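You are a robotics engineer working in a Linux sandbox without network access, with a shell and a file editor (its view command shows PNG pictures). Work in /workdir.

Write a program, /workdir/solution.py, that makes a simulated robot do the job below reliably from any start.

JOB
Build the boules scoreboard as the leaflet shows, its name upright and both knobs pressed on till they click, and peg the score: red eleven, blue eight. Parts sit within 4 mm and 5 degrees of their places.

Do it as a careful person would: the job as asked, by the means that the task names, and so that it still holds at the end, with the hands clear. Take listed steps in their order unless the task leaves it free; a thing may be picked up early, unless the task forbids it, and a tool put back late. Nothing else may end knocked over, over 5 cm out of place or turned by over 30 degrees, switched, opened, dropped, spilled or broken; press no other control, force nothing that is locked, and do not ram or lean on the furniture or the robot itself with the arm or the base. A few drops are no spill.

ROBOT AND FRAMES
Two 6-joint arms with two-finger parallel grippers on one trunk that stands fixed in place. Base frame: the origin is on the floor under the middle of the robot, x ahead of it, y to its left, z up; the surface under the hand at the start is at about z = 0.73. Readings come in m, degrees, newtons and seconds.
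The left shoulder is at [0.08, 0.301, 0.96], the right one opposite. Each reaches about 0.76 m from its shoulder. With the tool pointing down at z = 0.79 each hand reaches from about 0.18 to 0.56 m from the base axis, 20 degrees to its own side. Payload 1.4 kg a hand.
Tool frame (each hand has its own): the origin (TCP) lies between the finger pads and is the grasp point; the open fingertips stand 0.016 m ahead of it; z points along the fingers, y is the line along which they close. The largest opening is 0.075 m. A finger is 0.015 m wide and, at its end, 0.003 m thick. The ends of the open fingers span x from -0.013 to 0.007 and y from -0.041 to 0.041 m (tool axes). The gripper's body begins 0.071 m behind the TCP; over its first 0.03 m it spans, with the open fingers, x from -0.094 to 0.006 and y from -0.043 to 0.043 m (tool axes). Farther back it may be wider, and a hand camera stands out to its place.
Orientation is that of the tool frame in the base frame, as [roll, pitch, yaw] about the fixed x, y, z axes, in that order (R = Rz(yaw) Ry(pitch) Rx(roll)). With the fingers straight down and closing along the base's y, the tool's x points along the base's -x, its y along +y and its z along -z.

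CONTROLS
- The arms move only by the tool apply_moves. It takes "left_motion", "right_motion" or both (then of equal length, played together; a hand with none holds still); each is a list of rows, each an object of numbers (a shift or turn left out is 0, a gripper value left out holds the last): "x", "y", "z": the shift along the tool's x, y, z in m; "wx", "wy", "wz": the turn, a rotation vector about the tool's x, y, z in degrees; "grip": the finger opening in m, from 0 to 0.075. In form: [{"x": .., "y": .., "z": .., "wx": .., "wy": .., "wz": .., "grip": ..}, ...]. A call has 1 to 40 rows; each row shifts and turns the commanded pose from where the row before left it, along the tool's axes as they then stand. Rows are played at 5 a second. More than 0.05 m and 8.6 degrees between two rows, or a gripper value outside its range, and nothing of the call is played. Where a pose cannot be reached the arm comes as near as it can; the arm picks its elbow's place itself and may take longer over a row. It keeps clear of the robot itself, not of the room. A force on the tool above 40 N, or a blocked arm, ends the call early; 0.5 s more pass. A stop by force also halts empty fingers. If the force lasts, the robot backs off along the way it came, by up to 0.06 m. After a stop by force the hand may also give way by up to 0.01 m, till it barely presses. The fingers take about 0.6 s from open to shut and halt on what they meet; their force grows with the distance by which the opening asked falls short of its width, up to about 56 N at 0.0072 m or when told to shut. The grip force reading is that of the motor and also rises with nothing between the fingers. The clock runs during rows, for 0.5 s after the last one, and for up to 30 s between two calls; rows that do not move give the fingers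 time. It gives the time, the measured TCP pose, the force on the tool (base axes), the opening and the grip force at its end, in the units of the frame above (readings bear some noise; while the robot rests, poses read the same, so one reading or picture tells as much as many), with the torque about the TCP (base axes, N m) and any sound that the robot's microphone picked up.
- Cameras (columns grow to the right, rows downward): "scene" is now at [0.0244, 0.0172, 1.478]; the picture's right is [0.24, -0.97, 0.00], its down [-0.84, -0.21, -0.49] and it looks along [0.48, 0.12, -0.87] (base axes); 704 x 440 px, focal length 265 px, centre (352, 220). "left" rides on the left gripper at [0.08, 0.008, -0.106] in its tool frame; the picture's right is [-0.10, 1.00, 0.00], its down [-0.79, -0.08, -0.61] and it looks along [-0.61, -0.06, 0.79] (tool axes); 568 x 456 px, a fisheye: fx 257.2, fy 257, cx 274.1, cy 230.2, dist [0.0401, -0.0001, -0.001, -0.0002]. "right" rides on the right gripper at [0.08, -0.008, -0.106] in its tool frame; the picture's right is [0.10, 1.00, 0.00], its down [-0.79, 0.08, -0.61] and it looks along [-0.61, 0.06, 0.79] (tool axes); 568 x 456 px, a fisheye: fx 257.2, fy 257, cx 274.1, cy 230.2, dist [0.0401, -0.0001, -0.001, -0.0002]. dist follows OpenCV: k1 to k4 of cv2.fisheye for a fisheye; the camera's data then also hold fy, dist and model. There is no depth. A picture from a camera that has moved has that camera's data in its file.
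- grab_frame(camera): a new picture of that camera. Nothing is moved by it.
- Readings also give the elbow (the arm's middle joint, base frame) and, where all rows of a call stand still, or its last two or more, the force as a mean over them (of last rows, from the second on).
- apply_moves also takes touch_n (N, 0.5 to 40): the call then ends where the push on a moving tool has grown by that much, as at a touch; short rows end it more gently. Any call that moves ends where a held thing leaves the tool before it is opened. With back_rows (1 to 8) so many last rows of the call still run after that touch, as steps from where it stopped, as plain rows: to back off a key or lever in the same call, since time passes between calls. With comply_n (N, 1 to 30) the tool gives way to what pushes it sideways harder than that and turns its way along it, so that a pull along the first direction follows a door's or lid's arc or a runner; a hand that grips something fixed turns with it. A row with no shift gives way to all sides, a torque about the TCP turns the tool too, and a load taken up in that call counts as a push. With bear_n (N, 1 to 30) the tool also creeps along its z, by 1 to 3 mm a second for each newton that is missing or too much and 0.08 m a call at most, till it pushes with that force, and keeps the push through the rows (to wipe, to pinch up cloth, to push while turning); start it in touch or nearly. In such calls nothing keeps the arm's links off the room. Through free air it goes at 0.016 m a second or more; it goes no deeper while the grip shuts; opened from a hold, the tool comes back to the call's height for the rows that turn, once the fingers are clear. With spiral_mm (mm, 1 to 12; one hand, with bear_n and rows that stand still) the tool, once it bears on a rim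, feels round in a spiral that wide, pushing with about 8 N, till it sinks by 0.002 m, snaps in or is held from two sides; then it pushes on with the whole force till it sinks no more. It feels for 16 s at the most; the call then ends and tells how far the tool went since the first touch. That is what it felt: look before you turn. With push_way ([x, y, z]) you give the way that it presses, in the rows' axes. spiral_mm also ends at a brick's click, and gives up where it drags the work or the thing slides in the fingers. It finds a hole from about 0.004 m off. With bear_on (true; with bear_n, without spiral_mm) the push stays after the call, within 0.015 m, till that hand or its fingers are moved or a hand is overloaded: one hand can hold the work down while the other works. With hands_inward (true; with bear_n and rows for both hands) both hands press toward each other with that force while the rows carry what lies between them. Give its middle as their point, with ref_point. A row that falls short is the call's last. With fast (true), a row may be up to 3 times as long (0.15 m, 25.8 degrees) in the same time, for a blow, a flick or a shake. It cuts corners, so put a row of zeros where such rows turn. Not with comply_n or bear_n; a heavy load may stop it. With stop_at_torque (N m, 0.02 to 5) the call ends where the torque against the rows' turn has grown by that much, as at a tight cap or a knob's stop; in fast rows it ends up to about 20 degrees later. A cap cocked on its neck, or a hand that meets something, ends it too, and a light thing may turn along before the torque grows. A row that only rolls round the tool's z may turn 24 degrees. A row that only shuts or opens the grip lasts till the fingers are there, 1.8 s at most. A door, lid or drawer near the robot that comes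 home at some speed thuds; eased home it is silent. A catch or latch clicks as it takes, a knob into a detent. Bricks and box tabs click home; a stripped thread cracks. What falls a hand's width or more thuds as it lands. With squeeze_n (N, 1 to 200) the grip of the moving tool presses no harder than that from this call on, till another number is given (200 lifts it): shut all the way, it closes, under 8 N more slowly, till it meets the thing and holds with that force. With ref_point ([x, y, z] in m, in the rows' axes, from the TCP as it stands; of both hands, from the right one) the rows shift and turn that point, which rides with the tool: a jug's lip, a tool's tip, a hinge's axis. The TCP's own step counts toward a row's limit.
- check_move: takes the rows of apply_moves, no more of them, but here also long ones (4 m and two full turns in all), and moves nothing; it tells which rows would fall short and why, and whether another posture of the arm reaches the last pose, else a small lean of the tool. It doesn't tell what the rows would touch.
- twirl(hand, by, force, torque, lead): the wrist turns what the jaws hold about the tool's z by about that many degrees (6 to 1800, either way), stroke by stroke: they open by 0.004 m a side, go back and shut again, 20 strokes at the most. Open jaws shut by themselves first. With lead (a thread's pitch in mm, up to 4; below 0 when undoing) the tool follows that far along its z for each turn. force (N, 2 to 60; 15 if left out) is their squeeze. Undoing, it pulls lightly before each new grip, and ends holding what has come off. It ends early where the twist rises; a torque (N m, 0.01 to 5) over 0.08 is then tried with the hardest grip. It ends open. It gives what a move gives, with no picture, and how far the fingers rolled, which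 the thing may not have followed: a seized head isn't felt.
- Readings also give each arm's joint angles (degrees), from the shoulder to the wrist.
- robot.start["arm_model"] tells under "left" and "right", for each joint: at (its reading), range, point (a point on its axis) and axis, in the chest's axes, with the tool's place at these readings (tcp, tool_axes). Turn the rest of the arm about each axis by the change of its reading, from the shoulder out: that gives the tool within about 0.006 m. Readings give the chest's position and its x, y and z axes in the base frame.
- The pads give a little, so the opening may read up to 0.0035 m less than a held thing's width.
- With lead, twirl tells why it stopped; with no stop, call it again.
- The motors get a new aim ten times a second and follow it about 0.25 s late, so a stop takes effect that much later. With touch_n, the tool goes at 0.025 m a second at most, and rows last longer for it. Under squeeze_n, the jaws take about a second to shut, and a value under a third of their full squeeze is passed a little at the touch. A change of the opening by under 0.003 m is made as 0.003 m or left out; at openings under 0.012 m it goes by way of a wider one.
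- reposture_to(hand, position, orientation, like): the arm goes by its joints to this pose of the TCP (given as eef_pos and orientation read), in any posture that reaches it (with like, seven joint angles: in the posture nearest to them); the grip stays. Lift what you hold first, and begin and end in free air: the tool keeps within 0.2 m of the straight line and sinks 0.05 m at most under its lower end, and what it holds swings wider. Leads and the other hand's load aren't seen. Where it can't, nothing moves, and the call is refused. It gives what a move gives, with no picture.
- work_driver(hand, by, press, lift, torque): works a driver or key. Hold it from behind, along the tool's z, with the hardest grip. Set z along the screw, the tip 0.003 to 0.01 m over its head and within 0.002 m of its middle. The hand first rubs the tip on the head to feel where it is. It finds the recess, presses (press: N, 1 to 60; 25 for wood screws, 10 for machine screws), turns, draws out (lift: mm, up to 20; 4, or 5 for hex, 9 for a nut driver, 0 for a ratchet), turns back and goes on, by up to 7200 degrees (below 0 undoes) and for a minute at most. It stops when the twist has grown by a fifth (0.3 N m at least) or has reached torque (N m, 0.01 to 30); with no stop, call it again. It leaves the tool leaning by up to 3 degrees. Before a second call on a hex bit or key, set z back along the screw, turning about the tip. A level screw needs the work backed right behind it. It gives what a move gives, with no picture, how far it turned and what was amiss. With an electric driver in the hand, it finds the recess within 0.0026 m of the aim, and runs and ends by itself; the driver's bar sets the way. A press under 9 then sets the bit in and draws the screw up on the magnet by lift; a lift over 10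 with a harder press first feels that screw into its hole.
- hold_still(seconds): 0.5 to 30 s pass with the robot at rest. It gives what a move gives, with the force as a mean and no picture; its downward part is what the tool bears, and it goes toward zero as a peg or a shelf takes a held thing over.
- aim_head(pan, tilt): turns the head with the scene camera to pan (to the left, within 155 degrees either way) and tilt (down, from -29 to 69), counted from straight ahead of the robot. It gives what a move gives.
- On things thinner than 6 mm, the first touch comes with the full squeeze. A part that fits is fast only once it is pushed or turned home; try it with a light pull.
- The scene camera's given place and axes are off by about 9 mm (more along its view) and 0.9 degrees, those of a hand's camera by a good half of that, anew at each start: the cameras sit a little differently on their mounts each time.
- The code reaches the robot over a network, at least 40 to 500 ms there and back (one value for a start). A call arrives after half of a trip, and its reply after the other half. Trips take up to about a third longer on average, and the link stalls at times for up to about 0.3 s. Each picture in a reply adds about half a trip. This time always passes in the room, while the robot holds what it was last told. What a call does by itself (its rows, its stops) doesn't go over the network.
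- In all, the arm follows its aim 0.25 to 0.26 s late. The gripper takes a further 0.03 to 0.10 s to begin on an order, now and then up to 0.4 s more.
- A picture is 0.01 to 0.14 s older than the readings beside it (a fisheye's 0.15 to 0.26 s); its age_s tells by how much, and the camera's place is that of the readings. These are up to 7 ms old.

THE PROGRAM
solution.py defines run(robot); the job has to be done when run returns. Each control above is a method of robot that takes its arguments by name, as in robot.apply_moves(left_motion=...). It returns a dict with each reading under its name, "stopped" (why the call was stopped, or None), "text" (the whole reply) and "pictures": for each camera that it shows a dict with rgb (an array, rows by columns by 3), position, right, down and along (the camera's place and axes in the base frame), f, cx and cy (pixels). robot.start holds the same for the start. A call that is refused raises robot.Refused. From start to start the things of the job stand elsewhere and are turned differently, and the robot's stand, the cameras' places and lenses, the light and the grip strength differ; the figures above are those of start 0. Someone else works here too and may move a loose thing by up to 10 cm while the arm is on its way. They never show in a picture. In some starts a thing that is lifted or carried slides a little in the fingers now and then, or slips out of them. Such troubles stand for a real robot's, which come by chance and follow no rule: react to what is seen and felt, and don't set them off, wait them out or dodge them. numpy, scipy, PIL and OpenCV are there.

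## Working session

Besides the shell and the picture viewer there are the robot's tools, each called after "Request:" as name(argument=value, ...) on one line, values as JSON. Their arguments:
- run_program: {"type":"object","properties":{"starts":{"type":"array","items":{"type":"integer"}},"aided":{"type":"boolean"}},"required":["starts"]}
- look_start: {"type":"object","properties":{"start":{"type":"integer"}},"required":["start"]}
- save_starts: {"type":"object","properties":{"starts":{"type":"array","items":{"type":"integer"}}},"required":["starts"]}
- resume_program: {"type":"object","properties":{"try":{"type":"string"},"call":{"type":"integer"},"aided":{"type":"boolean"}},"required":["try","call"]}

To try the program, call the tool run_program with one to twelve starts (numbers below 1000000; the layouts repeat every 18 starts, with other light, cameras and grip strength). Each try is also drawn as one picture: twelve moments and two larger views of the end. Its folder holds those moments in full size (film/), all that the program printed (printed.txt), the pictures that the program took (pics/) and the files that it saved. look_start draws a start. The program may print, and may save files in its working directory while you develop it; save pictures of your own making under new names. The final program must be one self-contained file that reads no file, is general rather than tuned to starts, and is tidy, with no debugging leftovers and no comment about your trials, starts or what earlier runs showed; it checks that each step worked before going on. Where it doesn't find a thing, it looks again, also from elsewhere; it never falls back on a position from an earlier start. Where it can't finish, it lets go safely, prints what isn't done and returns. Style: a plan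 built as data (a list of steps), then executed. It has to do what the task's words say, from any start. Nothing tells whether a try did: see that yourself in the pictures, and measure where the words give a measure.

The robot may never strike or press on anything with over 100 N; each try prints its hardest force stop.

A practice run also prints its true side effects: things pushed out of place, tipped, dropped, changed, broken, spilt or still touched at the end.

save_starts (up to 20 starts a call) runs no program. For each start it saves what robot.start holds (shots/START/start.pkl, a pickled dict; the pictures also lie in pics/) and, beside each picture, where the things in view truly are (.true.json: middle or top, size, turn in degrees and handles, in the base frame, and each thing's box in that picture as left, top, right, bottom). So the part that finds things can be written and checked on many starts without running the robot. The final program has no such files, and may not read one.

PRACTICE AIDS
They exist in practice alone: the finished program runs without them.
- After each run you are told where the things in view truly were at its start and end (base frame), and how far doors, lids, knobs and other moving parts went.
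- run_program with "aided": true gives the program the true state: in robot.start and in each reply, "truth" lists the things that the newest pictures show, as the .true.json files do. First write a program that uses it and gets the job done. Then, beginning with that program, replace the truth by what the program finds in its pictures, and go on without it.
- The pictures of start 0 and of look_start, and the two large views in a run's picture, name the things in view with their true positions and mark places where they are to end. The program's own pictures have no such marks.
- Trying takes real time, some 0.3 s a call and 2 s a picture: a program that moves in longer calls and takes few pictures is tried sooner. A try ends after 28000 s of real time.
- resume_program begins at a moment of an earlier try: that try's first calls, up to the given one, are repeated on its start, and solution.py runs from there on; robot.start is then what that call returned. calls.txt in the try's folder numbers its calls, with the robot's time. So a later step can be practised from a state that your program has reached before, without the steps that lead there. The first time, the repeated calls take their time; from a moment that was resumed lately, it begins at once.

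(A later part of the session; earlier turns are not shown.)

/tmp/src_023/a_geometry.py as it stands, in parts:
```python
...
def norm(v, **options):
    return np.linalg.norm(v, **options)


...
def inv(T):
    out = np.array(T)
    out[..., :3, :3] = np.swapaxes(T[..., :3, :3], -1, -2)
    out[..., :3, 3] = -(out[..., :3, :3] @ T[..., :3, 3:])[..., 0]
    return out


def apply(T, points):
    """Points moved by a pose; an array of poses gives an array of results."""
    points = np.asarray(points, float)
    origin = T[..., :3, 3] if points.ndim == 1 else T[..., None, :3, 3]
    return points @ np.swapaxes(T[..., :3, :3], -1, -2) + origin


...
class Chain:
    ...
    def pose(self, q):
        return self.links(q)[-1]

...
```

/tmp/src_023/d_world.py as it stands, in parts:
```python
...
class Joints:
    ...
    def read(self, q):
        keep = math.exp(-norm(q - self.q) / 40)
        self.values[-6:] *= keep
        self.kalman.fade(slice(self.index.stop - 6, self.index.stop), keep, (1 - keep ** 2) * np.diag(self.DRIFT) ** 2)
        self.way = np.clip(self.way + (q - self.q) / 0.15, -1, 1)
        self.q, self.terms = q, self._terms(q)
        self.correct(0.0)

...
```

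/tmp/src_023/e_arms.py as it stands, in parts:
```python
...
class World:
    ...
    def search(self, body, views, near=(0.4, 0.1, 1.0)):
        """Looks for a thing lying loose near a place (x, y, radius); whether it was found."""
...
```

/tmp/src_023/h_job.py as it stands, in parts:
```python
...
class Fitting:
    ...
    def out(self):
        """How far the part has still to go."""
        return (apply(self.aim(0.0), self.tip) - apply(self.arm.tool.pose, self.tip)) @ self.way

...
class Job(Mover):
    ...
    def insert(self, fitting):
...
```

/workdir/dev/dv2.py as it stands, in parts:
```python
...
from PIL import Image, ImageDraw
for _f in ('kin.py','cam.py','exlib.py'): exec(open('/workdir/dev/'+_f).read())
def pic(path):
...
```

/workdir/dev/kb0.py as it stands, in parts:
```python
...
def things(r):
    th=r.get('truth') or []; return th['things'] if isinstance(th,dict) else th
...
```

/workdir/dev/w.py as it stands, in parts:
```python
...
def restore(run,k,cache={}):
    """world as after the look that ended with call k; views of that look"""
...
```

View /workdir/pics/a.png

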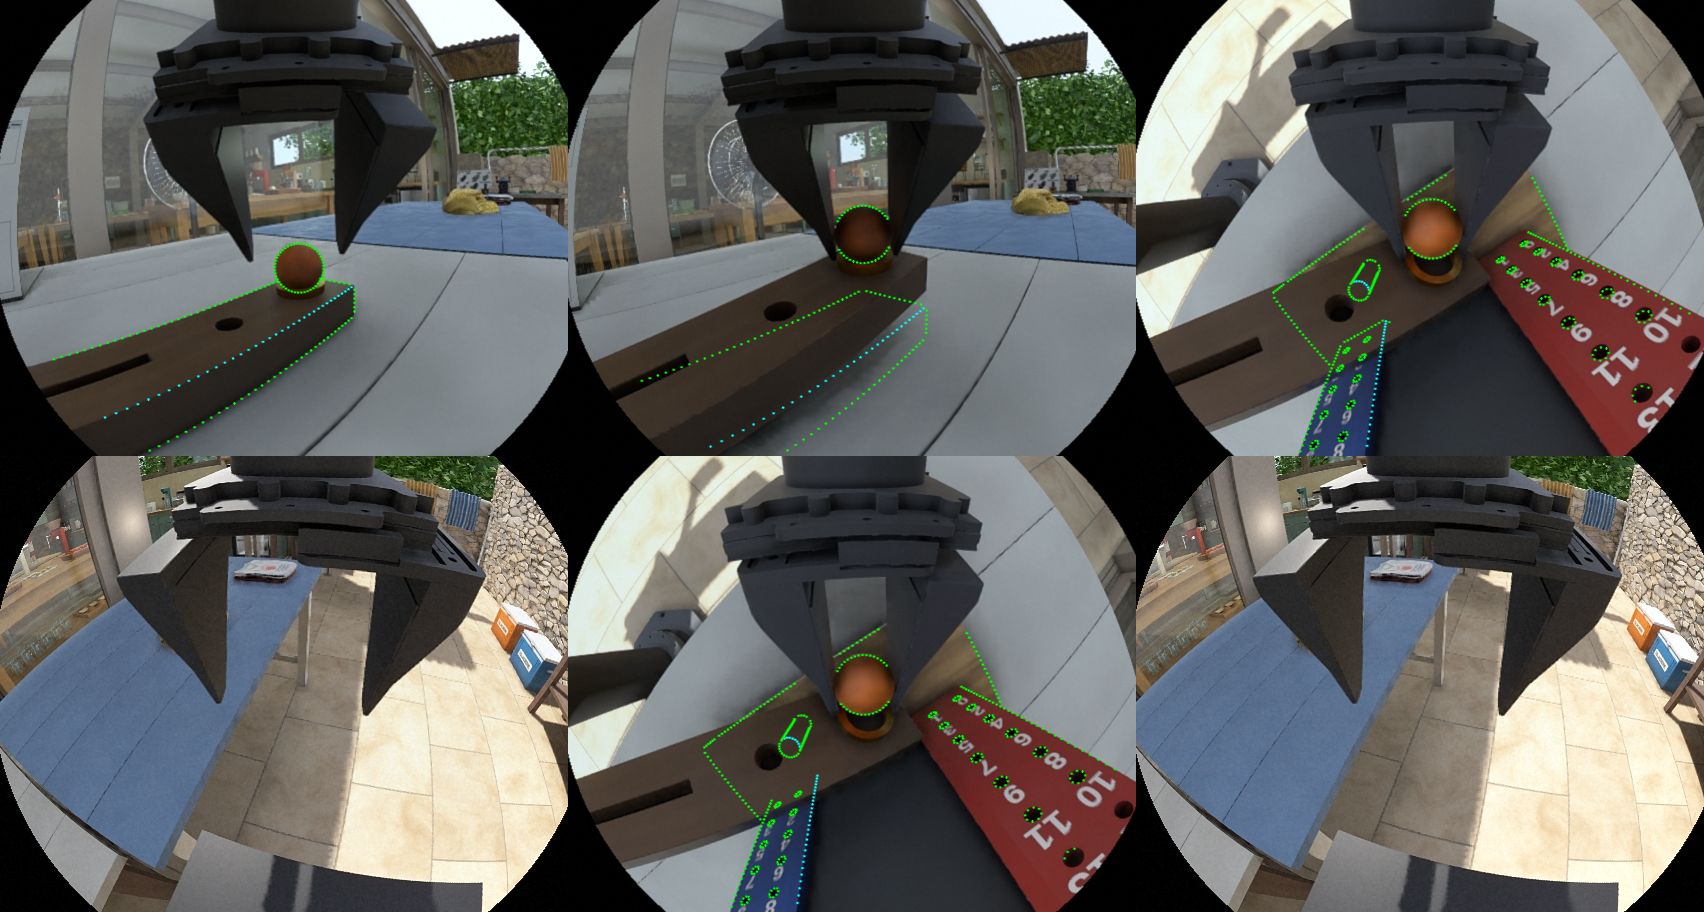

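```bash
cd /workdir; cat src/g_grips.py
```

```text
# ---------------------------------------------------------------- the board, and grips that lead there

@dataclass
class Seat:
    """A part's place on the board."""
    pose: np.ndarray         # in the foot's frame
    bases: tuple = ()        # the parts that it goes into
    depth: float = 0.0       # how far it goes in
    tips: tuple = ((0, 0, 0),)       # the part's points that go in first
    sway: tuple = (0.8, 0.0)         # degrees of tilt and spin that help it in
    touch: float = 1.5       # newtons with which it feels for the hole
    way: tuple = (0, 0, -1)  # in the part's frame
    slides: tuple = (0.0,)   # how far short of its place it may be let go
    clicks: bool = False
    swing: float = 0.02      # how far its tip may swing aside when it slips in


def make_seats():
    """In the leaflet's order."""
    posts = {colour + " post": move(mortise(colour) * MM) for colour in SIDE}
    centre = sum(posts.values()) / 2
    seats = {"foot": Seat(np.eye(4), depth=0.02)}
    seats.update({name: Seat(pose, ("foot",), TENON * MM, [-TENON * MM * Z], (0.8, 1.5)) for name, pose in posts.items()})
    seats["slate"] = Seat(centre, tuple(posts), POST_HEIGHT * MM, [-0.041 * X, 0.041 * X], (0.3, 1.2), 1.0,
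                          slides=(0, 0.01, 0.02, 0.03, 0.045), swing=0.0015)
    seats["name bar"] = Seat(centre @ shift(z=POST_HEIGHT * MM), tuple(posts), 0.034, [-0.065 * X, 0.065 * X], (0.5, 0.8))
    for number, (name, pose) in zip(("first", "second"), posts.items()):
        seats[number + " knob"] = Seat(pose @ shift(z=(POST_HEIGHT + BAR_HEIGHT) * MM), (name,), 0.010, clicks=True)
    seats["chalk"] = Seat(move(np.r_[CHALK_HOLE, FOOT_TOP - 18] * MM), ("foot",), 0.018, touch=1.0)
    seats["jack"] = Seat(move(np.r_[RING, 41.5] * MM), ("foot",), 0.004, [-0.0145 * Z], touch=0.8)
    for number, colour, (name, pose) in zip(("first", "second"), SIDE, posts.items()):
        seats[number + " peg"] = Seat(pose @ move(score_hole(SCORE[colour]) * MM) @ LYING, (name,), 0.016, [0.016 * Z],
                                      touch=0.7, way=Z)
    return seats


SEATS = make_seats()
LIFT, REGRASP = 0.03, 5.0


class Stop:
    """Where a part is taken or left: its equally good poses, their ways out, and whether it is pressed there."""

    def __init__(self, kind, pose, out=LIFT * Z, slides=(0.0,), pressed=False):
        slides = np.repeat(slides, len(kind.twins))
        self.twins = np.resize(kind.twins, (len(slides), 4, 4))
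        self.poses = move(slides[:, None] * unit(out)) @ pose @ self.twins
        self.outs, self.slides, self.pressed = out - slides[:, None] * unit(out), slides, pressed
        self.things = None       # what stands round it, where that isn't what stands there now


def seat_stop(name, pose, slides=None):
    seat = SEATS[name]
    return Stop(KINDS[PARTS[name]], pose, -pose[:3, :3] @ seat.way * (seat.depth + 0.02), slides or seat.slides, seat.clicks)


@dataclass
class Leg:
    """One carry of a part: the grip is on the part turned by twin; it ends in one of a stop's poses."""
    arm: Arm
    grip: Grip
    twin: np.ndarray
    stop: Stop
    choice: int


class Transfer:
    """Finds the arm and grip that take a part to its goal, by way of free spots on the table where need be.

    Costs are kept in rows with a column for each arm and grip. Reserve keeps the joints so many more degrees off their limits.
    """

    def __init__(self, arms, body, things, reserve=0.0):
        self.arms, self.body, self.things = arms, body, [thing for thing in things if thing is not body]
        self.holder = next((arm for arm in arms if arm.load is body), None)
        grips = list(body.kind.grips) + ([Grip(self.holder.hold, self.holder.gap, 0.0)] if self.holder else [])
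        self.columns, self.grips = list(itertools.product(arms, grips)), np.array([grip.pose for grip in grips])
        # Limits are eased for the grip in which a part is held, which is never quite the one that was planned.
        self.sorts, self.reserve = np.array([(grip.width, k == len(body.kind.grips)) for k, grip in enumerate(grips)]), reserve
        bulky = hand_spheres()
        fits = distances(apply(self.grips, bulky[:, :3]), bulky[:, 3], blocks_of([(body.shape, np.eye(4))])) > 0.003
        self.fixed = np.tile([grip.cost if fit else np.inf for grip, fit in zip(grips, fits)], 2)
        for failed, pose in body.failures:
            self.fixed += np.concatenate([3 * (arm is failed) * ramp(apart(pose, self.grips)[1], 45, 0) for arm in arms])
        if self.holder:
            self.fixed[[len(grips) - 1, -1]] = np.inf

    def costs(self, stop, exact=True, wanted=None):
        """The cost of each column at a stop, and its best pose; only exact ones heed what is in the way."""
        tools = stop.poses[:, None] @ self.grips
        wanted = np.ones(len(self.columns), bool) if wanted is None else wanted
        table = np.full((len(tools), 2, len(self.grips)), np.inf)
        for (k, some), sort in itertools.product(enumerate(wanted.reshape(2, -1)), np.unique(self.sorts, axis=0)):
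            rows, columns = np.nonzero((tools[..., 2, 2] < (-0.8 if stop.pressed else 0.35)) & some & (self.sorts == sort).all(1))
            if len(rows):
                table[rows, k, columns] = self._costs(self.arms[k], *sort, tools[rows, columns], stop.outs[rows], stop, exact)
        table = table.reshape(len(tools), -1) + stop.slides[:, None] / 0.012
        return table.min(0), table.argmin(0)

    def _costs(self, arm, width, eased, tools, outs, stop, exact):
        """The cost of tool poses at a stop: of the worst place on the part's way out and on the open fingers' way back."""
        opening, things = min(width + 2 * self.body.kind.spare, OPEN), stop.things or self.things
        reserve, ease = (-2.0, 0.002) if eased else (self.reserve, 0.0)
        spaces, dip = (Space(arm, [width, opening], things), Space(arm, [opening], things)), 0.0005 + ease
        lowest = (tools[:, 2, :3] @ spaces[1].spheres[:, :3].T - spaces[1].spheres[:, 3]).min(-1) + tools[:, 2, 3]
        cost = np.where(lowest > TABLE - dip, 0.0, np.inf)
        for back, out in [(0, 0), (0, 1), (1, 0), (0, 0.2), (0.4, 0), (0, 0.5)][:6 if exact else 2]:
            live, space = np.isfinite(cost), spaces[back > 0]
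            q = arm.angles(move(out * outs[live]) @ tools[live] @ shift(z=-back * STANDOFF))
            slack = arm.chain.slack(q) - reserve
            here = np.where(slack > 4, 2 * ramp(slack, 22, 4) + np.abs(q[:, 4] - 90) / 60 + np.abs(q[:, 5]) / 200, np.inf)
            k = np.isfinite(here)
            if stop.pressed and not back + out:
                here[k] += 12 * ramp(arm.strength(q[k]), 28, 12)
            if exact and k.any():
                gaps, freedom = space.gaps(q[k], dip), space.freedom(q[k]) - 0.001 * reserve
                clear = (gaps > 0.001 - ease) & (freedom > 0)
                here[k] += np.where(clear, 2 * ramp(gaps, 0.012, 0) + 3 * ramp(freedom, 0.015, 0), np.inf)
            cost[live] = np.maximum(cost[live], here)
        return cost

    def source(self):
        """The cost of having the part in each column's grip, and the twin to take."""
        body = self.body
        if self.holder:
            held = [arm is self.holder and grip is self.columns[-1][1] for arm, grip in self.columns]
            return np.where(held, 0, np.inf), np.zeros(len(held), int)
        costs, twins = self.costs(seat_stop(body.name, body.pose, [0.0]) if body.seated else Stop(body.kind, body.pose))
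        return costs + self.fixed, twins

    def outlook(self, rough):
        """About the cost of having the part in each column's grip, after regrasps at spots with these rough costs."""
        held = self.source()[0]
        for _ in range(2 if len(rough) else 0):
            held = np.minimum(held, (rough + (rough + held).min(1, keepdims=True)).min(0) + self.fixed + REGRASP)
        return held

    def plan(self, goal, spots, direct=True):
        """The next leg of the way; spots gives the free spots when they are needed."""
        (start, twins), stops, tables = self.source(), [goal], [self.costs(goal)]
        column, best = int(np.argmin(start + tables[0][0])), 0
        if not direct or (start + tables[0][0])[column] > REGRASP + 4:
            stops += spots()
            tables += [self.costs(stop, exact=False) for stop in stops[1:]]
            column, best = self._detour(start, stops, tables, direct)
        return Leg(*self.columns[column], self.body.kind.twins[twins[column]], stops[best], tables[best][1][column])

    def anywhere(self, spots):
        """The easiest leg to one of some spots."""
        start, twins = self.source()
        rough = [(start + self.costs(stop, False, np.isfinite(start))[0]).min() for stop in spots]
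        for k in np.argsort(rough)[:60]:
            end, choices = self.costs(spots[k], True, np.isfinite(start))
            column = int(np.argmin(start + end))
            if np.isfinite((start + end)[column]):
                return Leg(*self.columns[column], self.body.kind.twins[twins[column]], spots[k], choices[column])
        raise NoGrip("no grip moves the " + self.body.name)

    def _detour(self, start, stops, tables, direct):
        """The first column and stop of the cheapest way with up to three regrasps; stops get exact when they are chosen."""
        exact = {0}
        while True:
            C = np.array([table[0] for table in tables])
            levels = [np.r_[0, np.full(len(C) - 1, np.inf)]]
            for _ in range(3):
                onward = (C + levels[-1][:, None]).min(0)
                levels.append(np.r_[0, (C[1:] + onward + self.fixed).min(1) + REGRASP])
            entry, chain = start, []
            for level in levels[::-1]:
                totals = C + level[:, None] + entry
                totals[0] += 0 if direct or chain else np.inf
                stop, column = np.unravel_index(np.argmin(totals), totals.shape)
                if np.isinf(totals[stop, column]):
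                    raise NoGrip("no grip takes the " + self.body.name + " to its place")
                chain.append((int(column), int(stop)))
                entry = C[stop] + self.fixed
                if stop == 0:
                    break
            rough = {stop for _, stop in chain} - exact
            if not rough:
                return chain[0]
            for stop in rough:
                tables[stop] = self.costs(stops[stop])
            exact |= rough


WORK_ROOM = Shape().box((-150, -95, 0), (150, 110, 220))
BOARD_ROOM = Shape().box((-125, -67, 0), (125, 67, 75)).box((-110, -5, 0), (110, 50, 260))


class Table:
    """The stretch of table that the things stand on, with a hand's width more at its ends, and the board's site on it."""

    def __init__(self, world):
        self.world, self.site, self.shut_in = world, None, set()
        self.seed = 0            # of the free spots, which stay the same while a part is on its way
        points = np.vstack([apply(thing.pose, corners(*block))[:, :2] for thing in world.known() for block in thing.shape.blocks])
        inner, along = 0.8 * points + 0.1 * (points.min(0) + points.max(0)), 0.16 * world.things["leaflet"].pose[:2, 0]
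        self.bounds = ConvexHull(np.vstack([points, inner + along, inner - along])).equations

    def carries(self, body, poses):
        points = apply(poses, corners(*body.shape.blocks[0]))[..., :2]
        return (points @ self.bounds[:, :2].T + self.bounds[:, 2]).max((-1, -2)) < 0.02

    def fixtures(self):
        return [thing for thing in self.world.known() if not thing.kind.grips or thing.parent is self.world.things["holder"]]

    def loose(self):
        """The parts that lie on the table, but for the foot."""
        return [body for body in self.world.known() if body.kind.grips and body.parent is None and body.name != "foot"]

    def standing(self, name, site):
        """What will stand round a part when its turn has come."""
        before = list(SEATS)[:list(SEATS).index(name)]
        return ([thing for thing in self.fixtures() if thing.name not in before + [name]]
                + [Ghost(KINDS[PARTS[other]].shape, site @ SEATS[other].pose) for other in before])

    def in_the_way(self, body, sites):
        """Whether a loose thing lies where the board is to be built; those that go in first may lie closer."""
        spheres = body.shape.spheres()
        centres = apply(inv(sites) @ body.pose, spheres[:, :3])
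        shape, margin = (KINDS["foot"].shape, 0.025) if "post" in body.name else (WORK_ROOM, 0.0)
        return distances(centres, spheres[:, 3], blocks_of([(shape, np.eye(4))])) < margin

    def board(self, body):
        """The room that the board may take up by the time of a part's turn."""
        return [] if body.name == "foot" else [Ghost(KINDS["foot"].shape if "post" in body.name else BOARD_ROOM, self.site)]

    def can_take(self, body, things, reserve=0.0):
        return np.isfinite(Transfer(self.world.arms, body, things, reserve).source()[0]).any()

    def spots(self, body, rests=None):
        """Other free places to lay a part down in; the slate can't be taken up from the table, and a fallen knob may stay on its side."""
        if body.name == "slate" and rests is None:
            return []
        rests = body.kind.rests[:1 + (body.tumbled and body.kind is KINDS["knob"])] if rests is None else rests
        x, y, yaw = np.random.default_rng(self.seed).uniform((0.1, -0.5, 0), (0.65, 0.7, 360), (30000, 3)).T
        poses = shift(x, y, TABLE) @ turn(Z, yaw) @ np.resize(rests, (len(x), 4, 4))
        distance, degrees = apart(poses, body.pose)
        poses = poses[self.carries(body, poses) & ((distance > 0.045) | (degrees > 12))]
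        others = [thing for thing in self.world.known() if thing is not body]
        if self.site is not None and body.name != "foot":
            others = others + [Ghost(KINDS["foot"].shape if "post" in body.name else WORK_ROOM, self.site)]
        return [Stop(body.kind, pose) for pose in poses[~self.world.crowded(body, poses, 0.03, others)][:300]]

    def tipping_spots(self, transfer):
        """Where the bar, let go on an edge, tips onto the next face toward standing upright, and is easily taken again."""
        bar = transfer.body
        spots = self.spots(bar, [bar.kind.rests[int(bar.pose[2, 2] < -0.7)]])
        tilt = move(bar.shape.middle) @ turn(X, 33) @ move(-bar.shape.middle)
        handy = [spot for spot in spots if (transfer.costs(spot, False)[0] + transfer.fixed).min() < 2]
        return [Stop(bar.kind, shift(z=0.0085) @ spot.poses[0] @ tilt) for spot in handy]

    def choose_site(self):
        """Where all parts go in most easily, and the fewest have to be moved; the foot's own place is the first site."""
        things, fixtures = self.world.things, self.fixtures()
        x, y, yaw = grid(np.arange(0.34, 0.54, 0.02), np.arange(-0.2, 0.55, 0.025), np.arange(-150, 10, 10))
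        sites = shift(x, y, TABLE) @ turn(Z, yaw)
        sites = sites[self.carries(things["foot"], sites) & ~self.world.crowded(things["foot"], sites, 0.04, fixtures)]
        sites = np.concatenate([[self.world.at_rest(things["foot"])], sites])
        moving = REGRASP * (sum(self.in_the_way(body, sites) for body in self.loose()) + (np.arange(len(sites)) > 0))
        transfers = {name: Transfer(self.world.arms, things[name], fixtures, 3.0) for name in SEATS}
        rough = {name: np.array([transfers[name].costs(stop, False)[0] for stop in self.spots(things[name])]) for name in SEATS}
        outlooks = {name: transfers[name].outlook(rough[name]) for name in SEATS}

        def cost(name, site, exact):
            transfer, outlook = transfers[name], outlooks[name]
            transfer.things = self.standing(name, site)
            if exact and not (things[name] in self.loose() and self.in_the_way(things[name], site)):
                outlook = transfer.outlook(rough[name])
            goal = seat_stop(name, site @ SEATS[name].pose)
            return min((transfer.costs(goal, exact, np.isfinite(outlook))[0] + outlook).min() * (1 + (name == "slate")), 60)

        totals, order = moving, ["slate", "red post", "blue post", "foot"]
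        for names, keep in ((order[:1], 500), (order[1:], 200), ([name for name in SEATS if name not in order], 200)):
            totals = totals + [sum(cost(name, site, False) for name in names) for site in sites]
            best = np.argsort(totals)[:keep]
            sites, totals, moving = sites[best], totals[best], moving[best]
        # What a site turns out to cost more than was thought, its neighbours will too.
        exact, least = np.zeros(len(sites), bool), totals[0]
        while not exact[np.argmin(totals)] and (exact.sum() < 12 or totals[exact].min() > least + 45) and exact.sum() < 40:
            k = np.argmin(totals)
            distance, degrees = apart(sites, sites[k])
            more = moving[k] + sum(cost(name, sites[k], True) for name in SEATS) - totals[k]
            totals = totals + min(more, 25) * np.exp(-(distance / 0.04) ** 2 - (degrees / 20) ** 2) * ~exact
            totals[k] += max(more - 25, 0)
            exact[k] = True
        self.site = sites[np.argmin(np.where(exact, totals, np.inf))]
        self.shut_in = {body for body in self.loose() if not self.can_take(body, fixtures + self.board(body), 5.0)}
```

```bash
cd /workdir; cat > /tmp/g1.py <<'E'
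import glob,re
for f in sorted(glob.glob('runs/01[789]_*/trace.txt')+glob.glob('runs/02[13]_*/trace.txt')):
    L=open(f).read().split('\n'); out=[]
    for i,l in enumerate(L):
        m=re.search(r'take (jack|chalk|slate) (\w+) grip (\[.*?\]) z(\[.*?\])',l)
        if not m: continue
        before=None; after=None; gap=None
        for l2 in L[i+1:i+30]:
            if re.search(r'(insert|put|take|!) ',l2[15:]) and 'look' not in l2: break
            if 'fingers 0.0' in l2: gap=l2.split('->')[1].split()[0]
            if ' look ' in l2:
                h=re.search(r'hold (\S+)',l2); h=h.group(1) if h else '-'
                if gap is None: before=h
                else: after=h; break
        if gap and before not in (None,'-'):
            s=m.group(1)[:2]+' %s>%s'%(before,after)
            if m.group(1)=='jack': s+=' %s%s %s'%(re.sub(r'\s+',' ',m.group(3)),re.sub(r'\s+',' ',m.group(4)),gap)
            out.append(s)
    print(f.split('/')[1].replace('start',''),' | '.join(out))
E
python /tmp/g1.py | cut -c1-170
```

```text
017_36 sl 90>79 | ch 92>94 | ch 81>73 | ja 93>94 [0. 0. 8.][ 0. 0. -1.] 28.5
017_38 sl 93>79 | ch 73>89 | ja 52>70 [0. 0. 8.][ 0. 0. -1.] 28.5
017_39 sl 91>90 | ch 91>96 | ja 95>93 [0. 0. 8.][ 0. 0. -1.] 28.7
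017_40 sl 91>90 | ch 82>90 | ja 82>80 [0. 0. 8.][ 0. 0. -1.] 28.5
017_41 sl 90>90 | ch 95>93 | ja 94>91 [0. 0. 8.][ 0. 0. -1.] 28.8
017_42 sl 90>93
017_43 sl 92>None | sl 94>84 | ch 77>93 | ja 89>86 [0. 0. 8.][ 0. 0. -1.] 28.9
017_45 sl 93>90
017_47 sl 94>95 | ch 93>87 | ja 92>92 [0. 0. 8.][ 0. 0. -1.] 29.0
017_48 sl 88>87 | ch 71>89 | ja 82>81 [0. 0. 8.][ 0. 0. -1.] 29.1
017_50 sl 85>76 | ch 93>93 | ja 93>92 [0. 0. 8.][ 0. 0. -1.] 28.6
017_51 sl 92>84 | ch 93>93 | ja 78>83 [0. 0. 8.][ 0. 0. -1.] 29.2 | ja 78>88 [0. 0. 8.][ 0. 0. -1.] 29.2
018_37 sl 62>63 | ch 76>69 | ja 75>52 [0. 0. 8.][ 0. 0. -1.] 28.9
018_44 sl 91>91 | ch 74>73 | ja 45!>59 [0. 0. 8.][ 0. 0. -1.] 29.4 | ja 71>66 [0. 0. 8.][ 0. 0. -1.] 29.0
018_46 sl 91>88 | ch 86>92 | ja 94>95 [0. 0. 8.][ 0. 0. -1.] 28.5
018_49 sl 90>88 | ch 90>94 | ja 90>87 [0. 0. 8.][ 0. 0. -1.] 28.6
018_52 sl 94>89 | ch 93>92 | ja 85>78 [0. 0. 8.][ 0. 0. -1.] 29.0
018_53 sl 93>92 | ch 84>86 | ja 74>76 [0. 0. 8.][ 0. 0. -1.] 29.0
018_56 sl 80>64 | ch 80>81 | ch 58>60 | ja 55>75 [0. 0. 8.][ 0. 0. -1.] 29.0
018_58 sl 93>88 | sl 71>- | sl 73>59
018_59 sl 36>33 | ch 91>95 | ja 91>75 [0. 0. 8.][ 0. 0. -1.] 28.8
018_60 sl 93>92 | ch 87>94 | ja 80>80 [0. 0. 8.][ 0. 0. -1.] 28.6 | ja 89>97 [0. 0. 8.][ 0. 0. -1.] 28.8
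018_63 sl 87>83 | ch 88>89 | ja 55>56 [0. 0. 8.][ 0. 0. -1.] 28.6
018_65 sl 87>-
019_72 sl 91>90 | ch 93>95 | ja 91>93 [0. 0. 8.][ 0. 0. -1.] 28.7
019_73 sl 78>65 | ch 93>77 | ja 89>50 [0. 0. 8.][ 0. 0. -1.] 29.0
019_74 sl 70>78 | ch 84>83 | ja 72>77 [0. 0. 8.][ 0. 0. -1.] 28.7
019_75 sl 87>84 | ch 92>92 | ja 92>95 [0. 0. 8.][ 0. 0. -1.] 28.8
019_76 sl 52>49 | ch 72>77 | ja 71>63 [0. 0. 8.][ 0. 0. -1.] 28.7
019_77 sl 33>31 | ch 90>94 | ja 87>90 [0. 0. 8.][ 0. 0. -1.] 29.0
019_78 sl 91>86 | ch 86>92 | ja 82>82 [0. 0. 8.][ 0. 0. -1.] 28.7
019_79 sl 91>88 | ch 91>93 | ja 87>84 [0. 0. 8.][ 0. 0. -1.] 28.9
019_80 sl 82>86 | ch 87>69 | ja 81>83 [0. 0. 8.][ 0. 0. -1.] 28.6
019_81 sl 90>85 | ch 85>89 | ja 53>52 [0. 0. 8.][ 0. 0. -1.] 28.8
019_83 sl 86>77 | ch 65>59 | ja 86>86 [0. 0. 8.][ 0. 0. -1.] 29.0
019_89 sl 91>91 | ch 95>97 | ja 85>86 [0. 0. 8.][ 0. 0. -1.] 29.0
021_112 sl 74>71 | sl 57>None | sl 54>None | sl 69>None
021_116 sl 95>90 | ch 92>82 | ja 80>88 [0. 0. 8.][ 0. 0. -1.] 28.4
021_82 sl 90>83 | ch 90>91 | ja 95>95 [0. 0. 8.][ 0. 0. -1.] 28.5
021_84 sl 89>85 | ch 77>90 | ja 43>40 [0. 0. 8.][ 0. 0. -1.] 29.0
021_85 sl 86>88 | ch 92>88 | ja 91>91 [0. 0. 8.][ 0. 0. -1.] 28.9
021_86 
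021_87 sl 89>86 | ch 88>94 | ja 76>68 [0. 0. 8.][ 0. 0. -1.] 28.6 | ja 88>87 [0. 0. 8.][ 0. 0. -1.] 28.6
021_88 sl 85>86 | ch 82>90 | ja 66>63 [0. 0. 8.][ 0. 0. -1.] 28.6
021_94 sl 91>92
021_96 sl 93>92 | ch 78>83 | ja 75>82 [0. 0. 8.][ 0. 0. -1.] 29.1
021_98 sl 92>90 | ch 76>83 | ja 73>85 [0. 0. 8.][ 0. 0. -1.] 28.5
021_99 sl 89>93 | ch 90>95 | ja 66>61 [0. 0. 8.][ 0. 0. -1.] 28.6
023_126 sl 90>87 | ch 91>94 | ja 93>93 [0. 0. 8.][ 0. 0. -1.] 28.8
023_127 sl 84>78 | ch 88>82 | ja 85>82 [0. 0. 8.][ 0. 0. -1.] 28.4
023_128 sl 89>88 | ch 80>81 | ja 80>75 [0. 0. 8.][ 0. 0. -1.] 28.6
023_129 sl 76>82 | ch 92>89 | ja 94>93 [0. 0. 8.][ 0. 0. -1.] 29.0
023_130 sl 90>90 | ch 90>87 | ja 90>88 [0. 0. 8.][ 0. 0. -1.] 28.0
023_131 sl 86>82 | ch 88>93 | ja 93>87 [0. 0. 8.][ 0. 0. -1.] 29.0
023_133 sl 92>78 | ch 76>69 | ja 74>77 [0. 0. 8.][ 0. 0. -1.] 28.9
023_135 sl 92>91 | ch 85>88 | ja 42>57 [0. 0. 8.][ 0. 0. -1.] 28.8
023_137 sl 78>68 | ch 62>69 | ja 81>86 [0. 0. 8.][ 0. 0. -1.] 28.6
023_138 sl 94>94 | ch 83>90 | ja 87>87 [0. 0. 8.][ 0. 0. -1.] 29.0 | ja 92>89 [0. 0. 8.][ 0. 0. -1.] 29.0
023_140 sl 91>87 | ch 93>95 | ja 96>2 [0. 0. 8.][ 0. 0. -1.] 29.4
023_143 sl 90>92 | ch 85>87 | ja 73>78 [0. 0. 8.][ 0. 0. -1.] 29.0
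```

```bash
cd /workdir/dev; cat w.py | head -70; cat > /tmp/g2.py <<'E'
import sys; sys.path.insert(0,'/workdir/dev')
from w import *
import re
for f in sorted(glob.glob('/workdir/runs/02[13]_*/trace.txt')):
    run=f.split('/')[-2]
    L=open(f).read().split('\n')
    for i,l in enumerate(L):
        if 'take jack' not in l: continue
        gap=None; ks=[]
        for l2 in L[i+1:i+40]:
            if 'fingers 0.0' in l2: gap=1
            if gap and ' look ' in l2 and 'jack' in l2: ks.append(int(l2.split()[0]))
            if 'enter' in l2 or '!' in l2[:22]: break
        out=[]
        for k in ks[:3]:
            try:
                w,V=restore(run,k); b=w.things['jack']
                arm=min(w.arms,key=lambda a:norm(a.tool.pose[:3,3]-b.centre))
                out.append(str((apply(inv(arm.tool.pose),b.centre)*1000).round(1)))
            except Exception as e: out.append(repr(e))
        print(run,*out)
        break
E
python /tmp/g2.py
```

```text
import os
os.environ['OMP_NUM_THREADS']=os.environ['OPENBLAS_NUM_THREADS']='1'
from lib import *
cv2.setNumThreads(1)
for f in sorted(glob.glob('/workdir/src/[a-z]_*.py')): exec(compile(open(f).read(),f,'exec'))
def lying(x,y,yaw,z,c,cx=0): return shift(x,y,z)@turn(Z,yaw)@turn(X,-90)@shift(x=-cx,z=-c)
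def place(t):
    n=t['name']; x,y,z=t['centre']; yaw=t['yaw']
    if n=='red score post': return 'red',lying(x,y,yaw,.739,.0885,.003)
    if n=='blue score post': return 'blue',lying(x,y,yaw,.739,.0885,-.003)
    if n=='score peg': return 'peg',lying(x,y,yaw,.737,-.001)
    if 'leaflet' in n: return 'leaflet',shift(x,y,.73)@turn(Z,yaw)@shift(y=-.096)
    k={'scoreboard foot':'foot','name bar':'bar','ball knob':'knob','slate holder':'holder','slate':'slate','chalk stick':'chalk','jack ball':'jack'}.get(n)
    return k,shift(x,y,t['foot_top_z'][0]+.015*(k=='jack'))@turn(Z,yaw)
def overlay(v,bodies=None,sc=2,crop=None,up=True):
    im=cv2.resize(v.picture.rgb.astype(np.uint8),None,fx=sc,fy=sc,interpolation=cv2.INTER_CUBIC)
    for b in v.world.known() if bodies is None else bodies:
        M=inv(v.camera.pose)@b.pose; rows=v._outline(b,M)
        for a,c in zip(v.picture.project(apply(M,rows[:,:3])),rows[:,3]):
            cv2.circle(im,(int(((a[0]+0.5)*sc-0.5)*8),int(((a[1]+0.5)*sc-0.5)*8)),5,(0,255,0) if c else (0,255,255),-1,cv2.LINE_AA,3)
    if crop: im=im[int(crop[1]*sc):int(crop[3]*sc),int(crop[0]*sc):int(crop[2]*sc)]
    return im[::-1,::-1].copy() if v.picture.bend is not None and up else im
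class Stub:
    def __init__(s,start): s.start=start
def truth_world(i):
    start,P,T=survey(i); w=World(Stub(start)); free=dict(w.things)
    for t in sorted(T,key=lambda t:t['name']!='slate holder'):
        k,p=place(t); n=[n for n in free if PARTS[n]==k][0]; b=free.pop(n)
        if b.parent is None: w.lay(b,p,spread((1,1,.1),(.05,.05,.7)))
        b.known=True
    return w,P,T
def replay(i,hook):
    w,P,T=truth_world(i)
    for cam,p,r in P:
        for a in w.arms: a.read(r)
        v=View(w,w.cameras[cam],p); w.track(v); hook(w,cam,v)
    return w
def rect(v,T,xr,yr,res,step=0.02):
    xs=np.arange(xr[0],xr[1],res); ys=np.arange(yr[1],yr[0],-res)
    G=np.stack(list(np.meshgrid(xs,ys))+[np.zeros((len(ys),len(xs)))],-1)
    im=Image.fromarray(cv2.remap(v.picture.rgb,v.pixels(apply(T,G.reshape(-1,3))).reshape(len(ys),-1,2).astype(np.float32),None,cv2.INTER_CUBIC).clip(0,255).astype(np.uint8)); d=ImageDraw.Draw(im)
    for x in np.arange(np.ceil(xr[0]/step),xr[1]/step)*step:
        u=(x-xr[0])/res; d.text((u+1,0),'%d'%round(x*1000),fill=(255,0,255))
        for y in np.arange(np.ceil(yr[0]/step),yr[1]/step)*step:
            t=(yr[1]-y)/res; d.line([u-2,t,u+2,t],fill=(0,255,0)); d.line([u,t-2,u,t+2],fill=(0,255,0))
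    for y in np.arange(np.ceil(yr[0]/step),yr[1]/step)*step: d.text((0,(yr[1]-y)/res-5),'%d'%round(y*1000),fill=(255,0,255))
    return im
def ideal(i):
    w,P,T=truth_world(i)
    for arm in w.arms: arm.joints.values[:]=0; arm.tool.rel=np.eye(4); arm.joints.correct(0)
    for n in IN_HOLDER: w.things[n].known=True
    return w
STATES={}
def calls(run):
    """(n, name, kw, reply) and the last note before"""
    L=load(f'/workdir/runs/{run}/log.pkl'); out=[None]; notes={}
    for n,a,r in L[1:]:
        if n=='note': (STATES.setdefault(run,{}) if a[0]=='state' else notes)[len(out)-1]=a
        else: out.append((n,a,r))
    return L[0][2],out,notes
def joint_log(run,hand):
    st,C,_=calls(run); ch=Chain(st,hand); cmd=read_pose(st,hand); out={}
    for k,c in enumerate(C):
        if c is None or c[0] not in('apply_moves','hold_still') or 'refused' in c[2]: continue
        rows=c[1].get(hand+'_motion',[]); path=[]
        for row in rows:
            v=[row.get(n,0) for n in ('x','y','z','wx','wy','wz')]; cmd=cmd@twist(np.r_[v[:3],np.radians(v[3:])]); path.append(ch.angles(cmd))
        if c[2]['stopped'] and rows: cmd=read_pose(c[2],hand)
        out[k]=dict(order=ch.angles(cmd),q=ch.angles(read_pose(c[2],hand)),rows=len(rows),path=path,t=c[2]['clock'],F=np.r_[c[2][hand+'_force'],c[2][hand+'_moment']],ja=c[2][hand+'_joint angles'])
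    return ch,out
021_start116 [-0.3 -0.2  8.5] [0.6 0.1 7.5] [ 0.4 -0.   7.8]
021_start82 [4.3 0.1 8.4] [4.3 0.1 9. ] [4.2 0.2 9.1]
021_start84 [-1.2  0.1  6. ] [-2.   0.4  7.2] [-2.   0.3  7.3]
021_start85 [-0.1  0.1  6.9] [-0.5  0.1  6.4] [-0.6  0.1  6.2]
021_start87 [-5.1  0.1  5.6] [-6.   0.2  6.3] [-5.6  0.4 51.7]
021_start88 [-0.1  0.1  8.3] [-0.8 -0.   9.7] [-0.5 -0.1  9.3]
021_start96 [-1.5  0.1  8.6] [-1.8  0.2  9.8] [-1.8  0.2  9.8]
021_start98 [ 0.8 -0.   9.1] [ 1.  -0.1  9.5] [ 0.9 -0.2  9.7]
021_start99 [0.8 0.2 7.9] [-0.5  0.3  9.2] [-0.8  0.3  9.6]
023_start126 [0.5 0.3 8.5] [0.8 0.2 9. ] [1.  0.3 8.8]
023_start127 [ 2.9 -0.3  6.9] [ 6.6 -0.1  2.6] [ 5.3 -0.3  3.5]
023_start128 [ 0.8 -0.   8.1] [ 0.4 -0.3  8. ] [ 0.5 -0.3  7.8]
023_start129 [-0.   0.1  9.2] [ 1.5 -0.   7.4] [ 1.3 -0.   7.5]
023_start130 [0.5 0.  8.1] [-1.8  0.3 12.6] [-2.4  0.1 13.6]
023_start131 [-0.7  0.   7.1] [-1.  -0.3  7.2] [-1.2 -0.4  7.6]
023_start133 [-1.4  0.1  8.4] [-2.   0.2 10.2] [-2.1  0.3 10.3]
023_start135 [-0.6  0.2  7.5] [-1.3  0.4  9. ] [-1.6  0.4  9.4]
023_start137 [-1.   0.   7.2] [-1.6  0.2  8.5] [-1.9  0.2  9. ]
023_start138 [-0.4  0.1  7. ] [-1.5  0.1  8.1] [-2.1  0.1 50.5]
023_start140 [-3.1 -0.1  5.9] [-2.7 -0.4  0.6] [-2.1 -0.4 -0.3]
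023_start143 [1.1 0.2 8. ] [0.8 0.2 9.2] [0.9 0.2 8.9]
```

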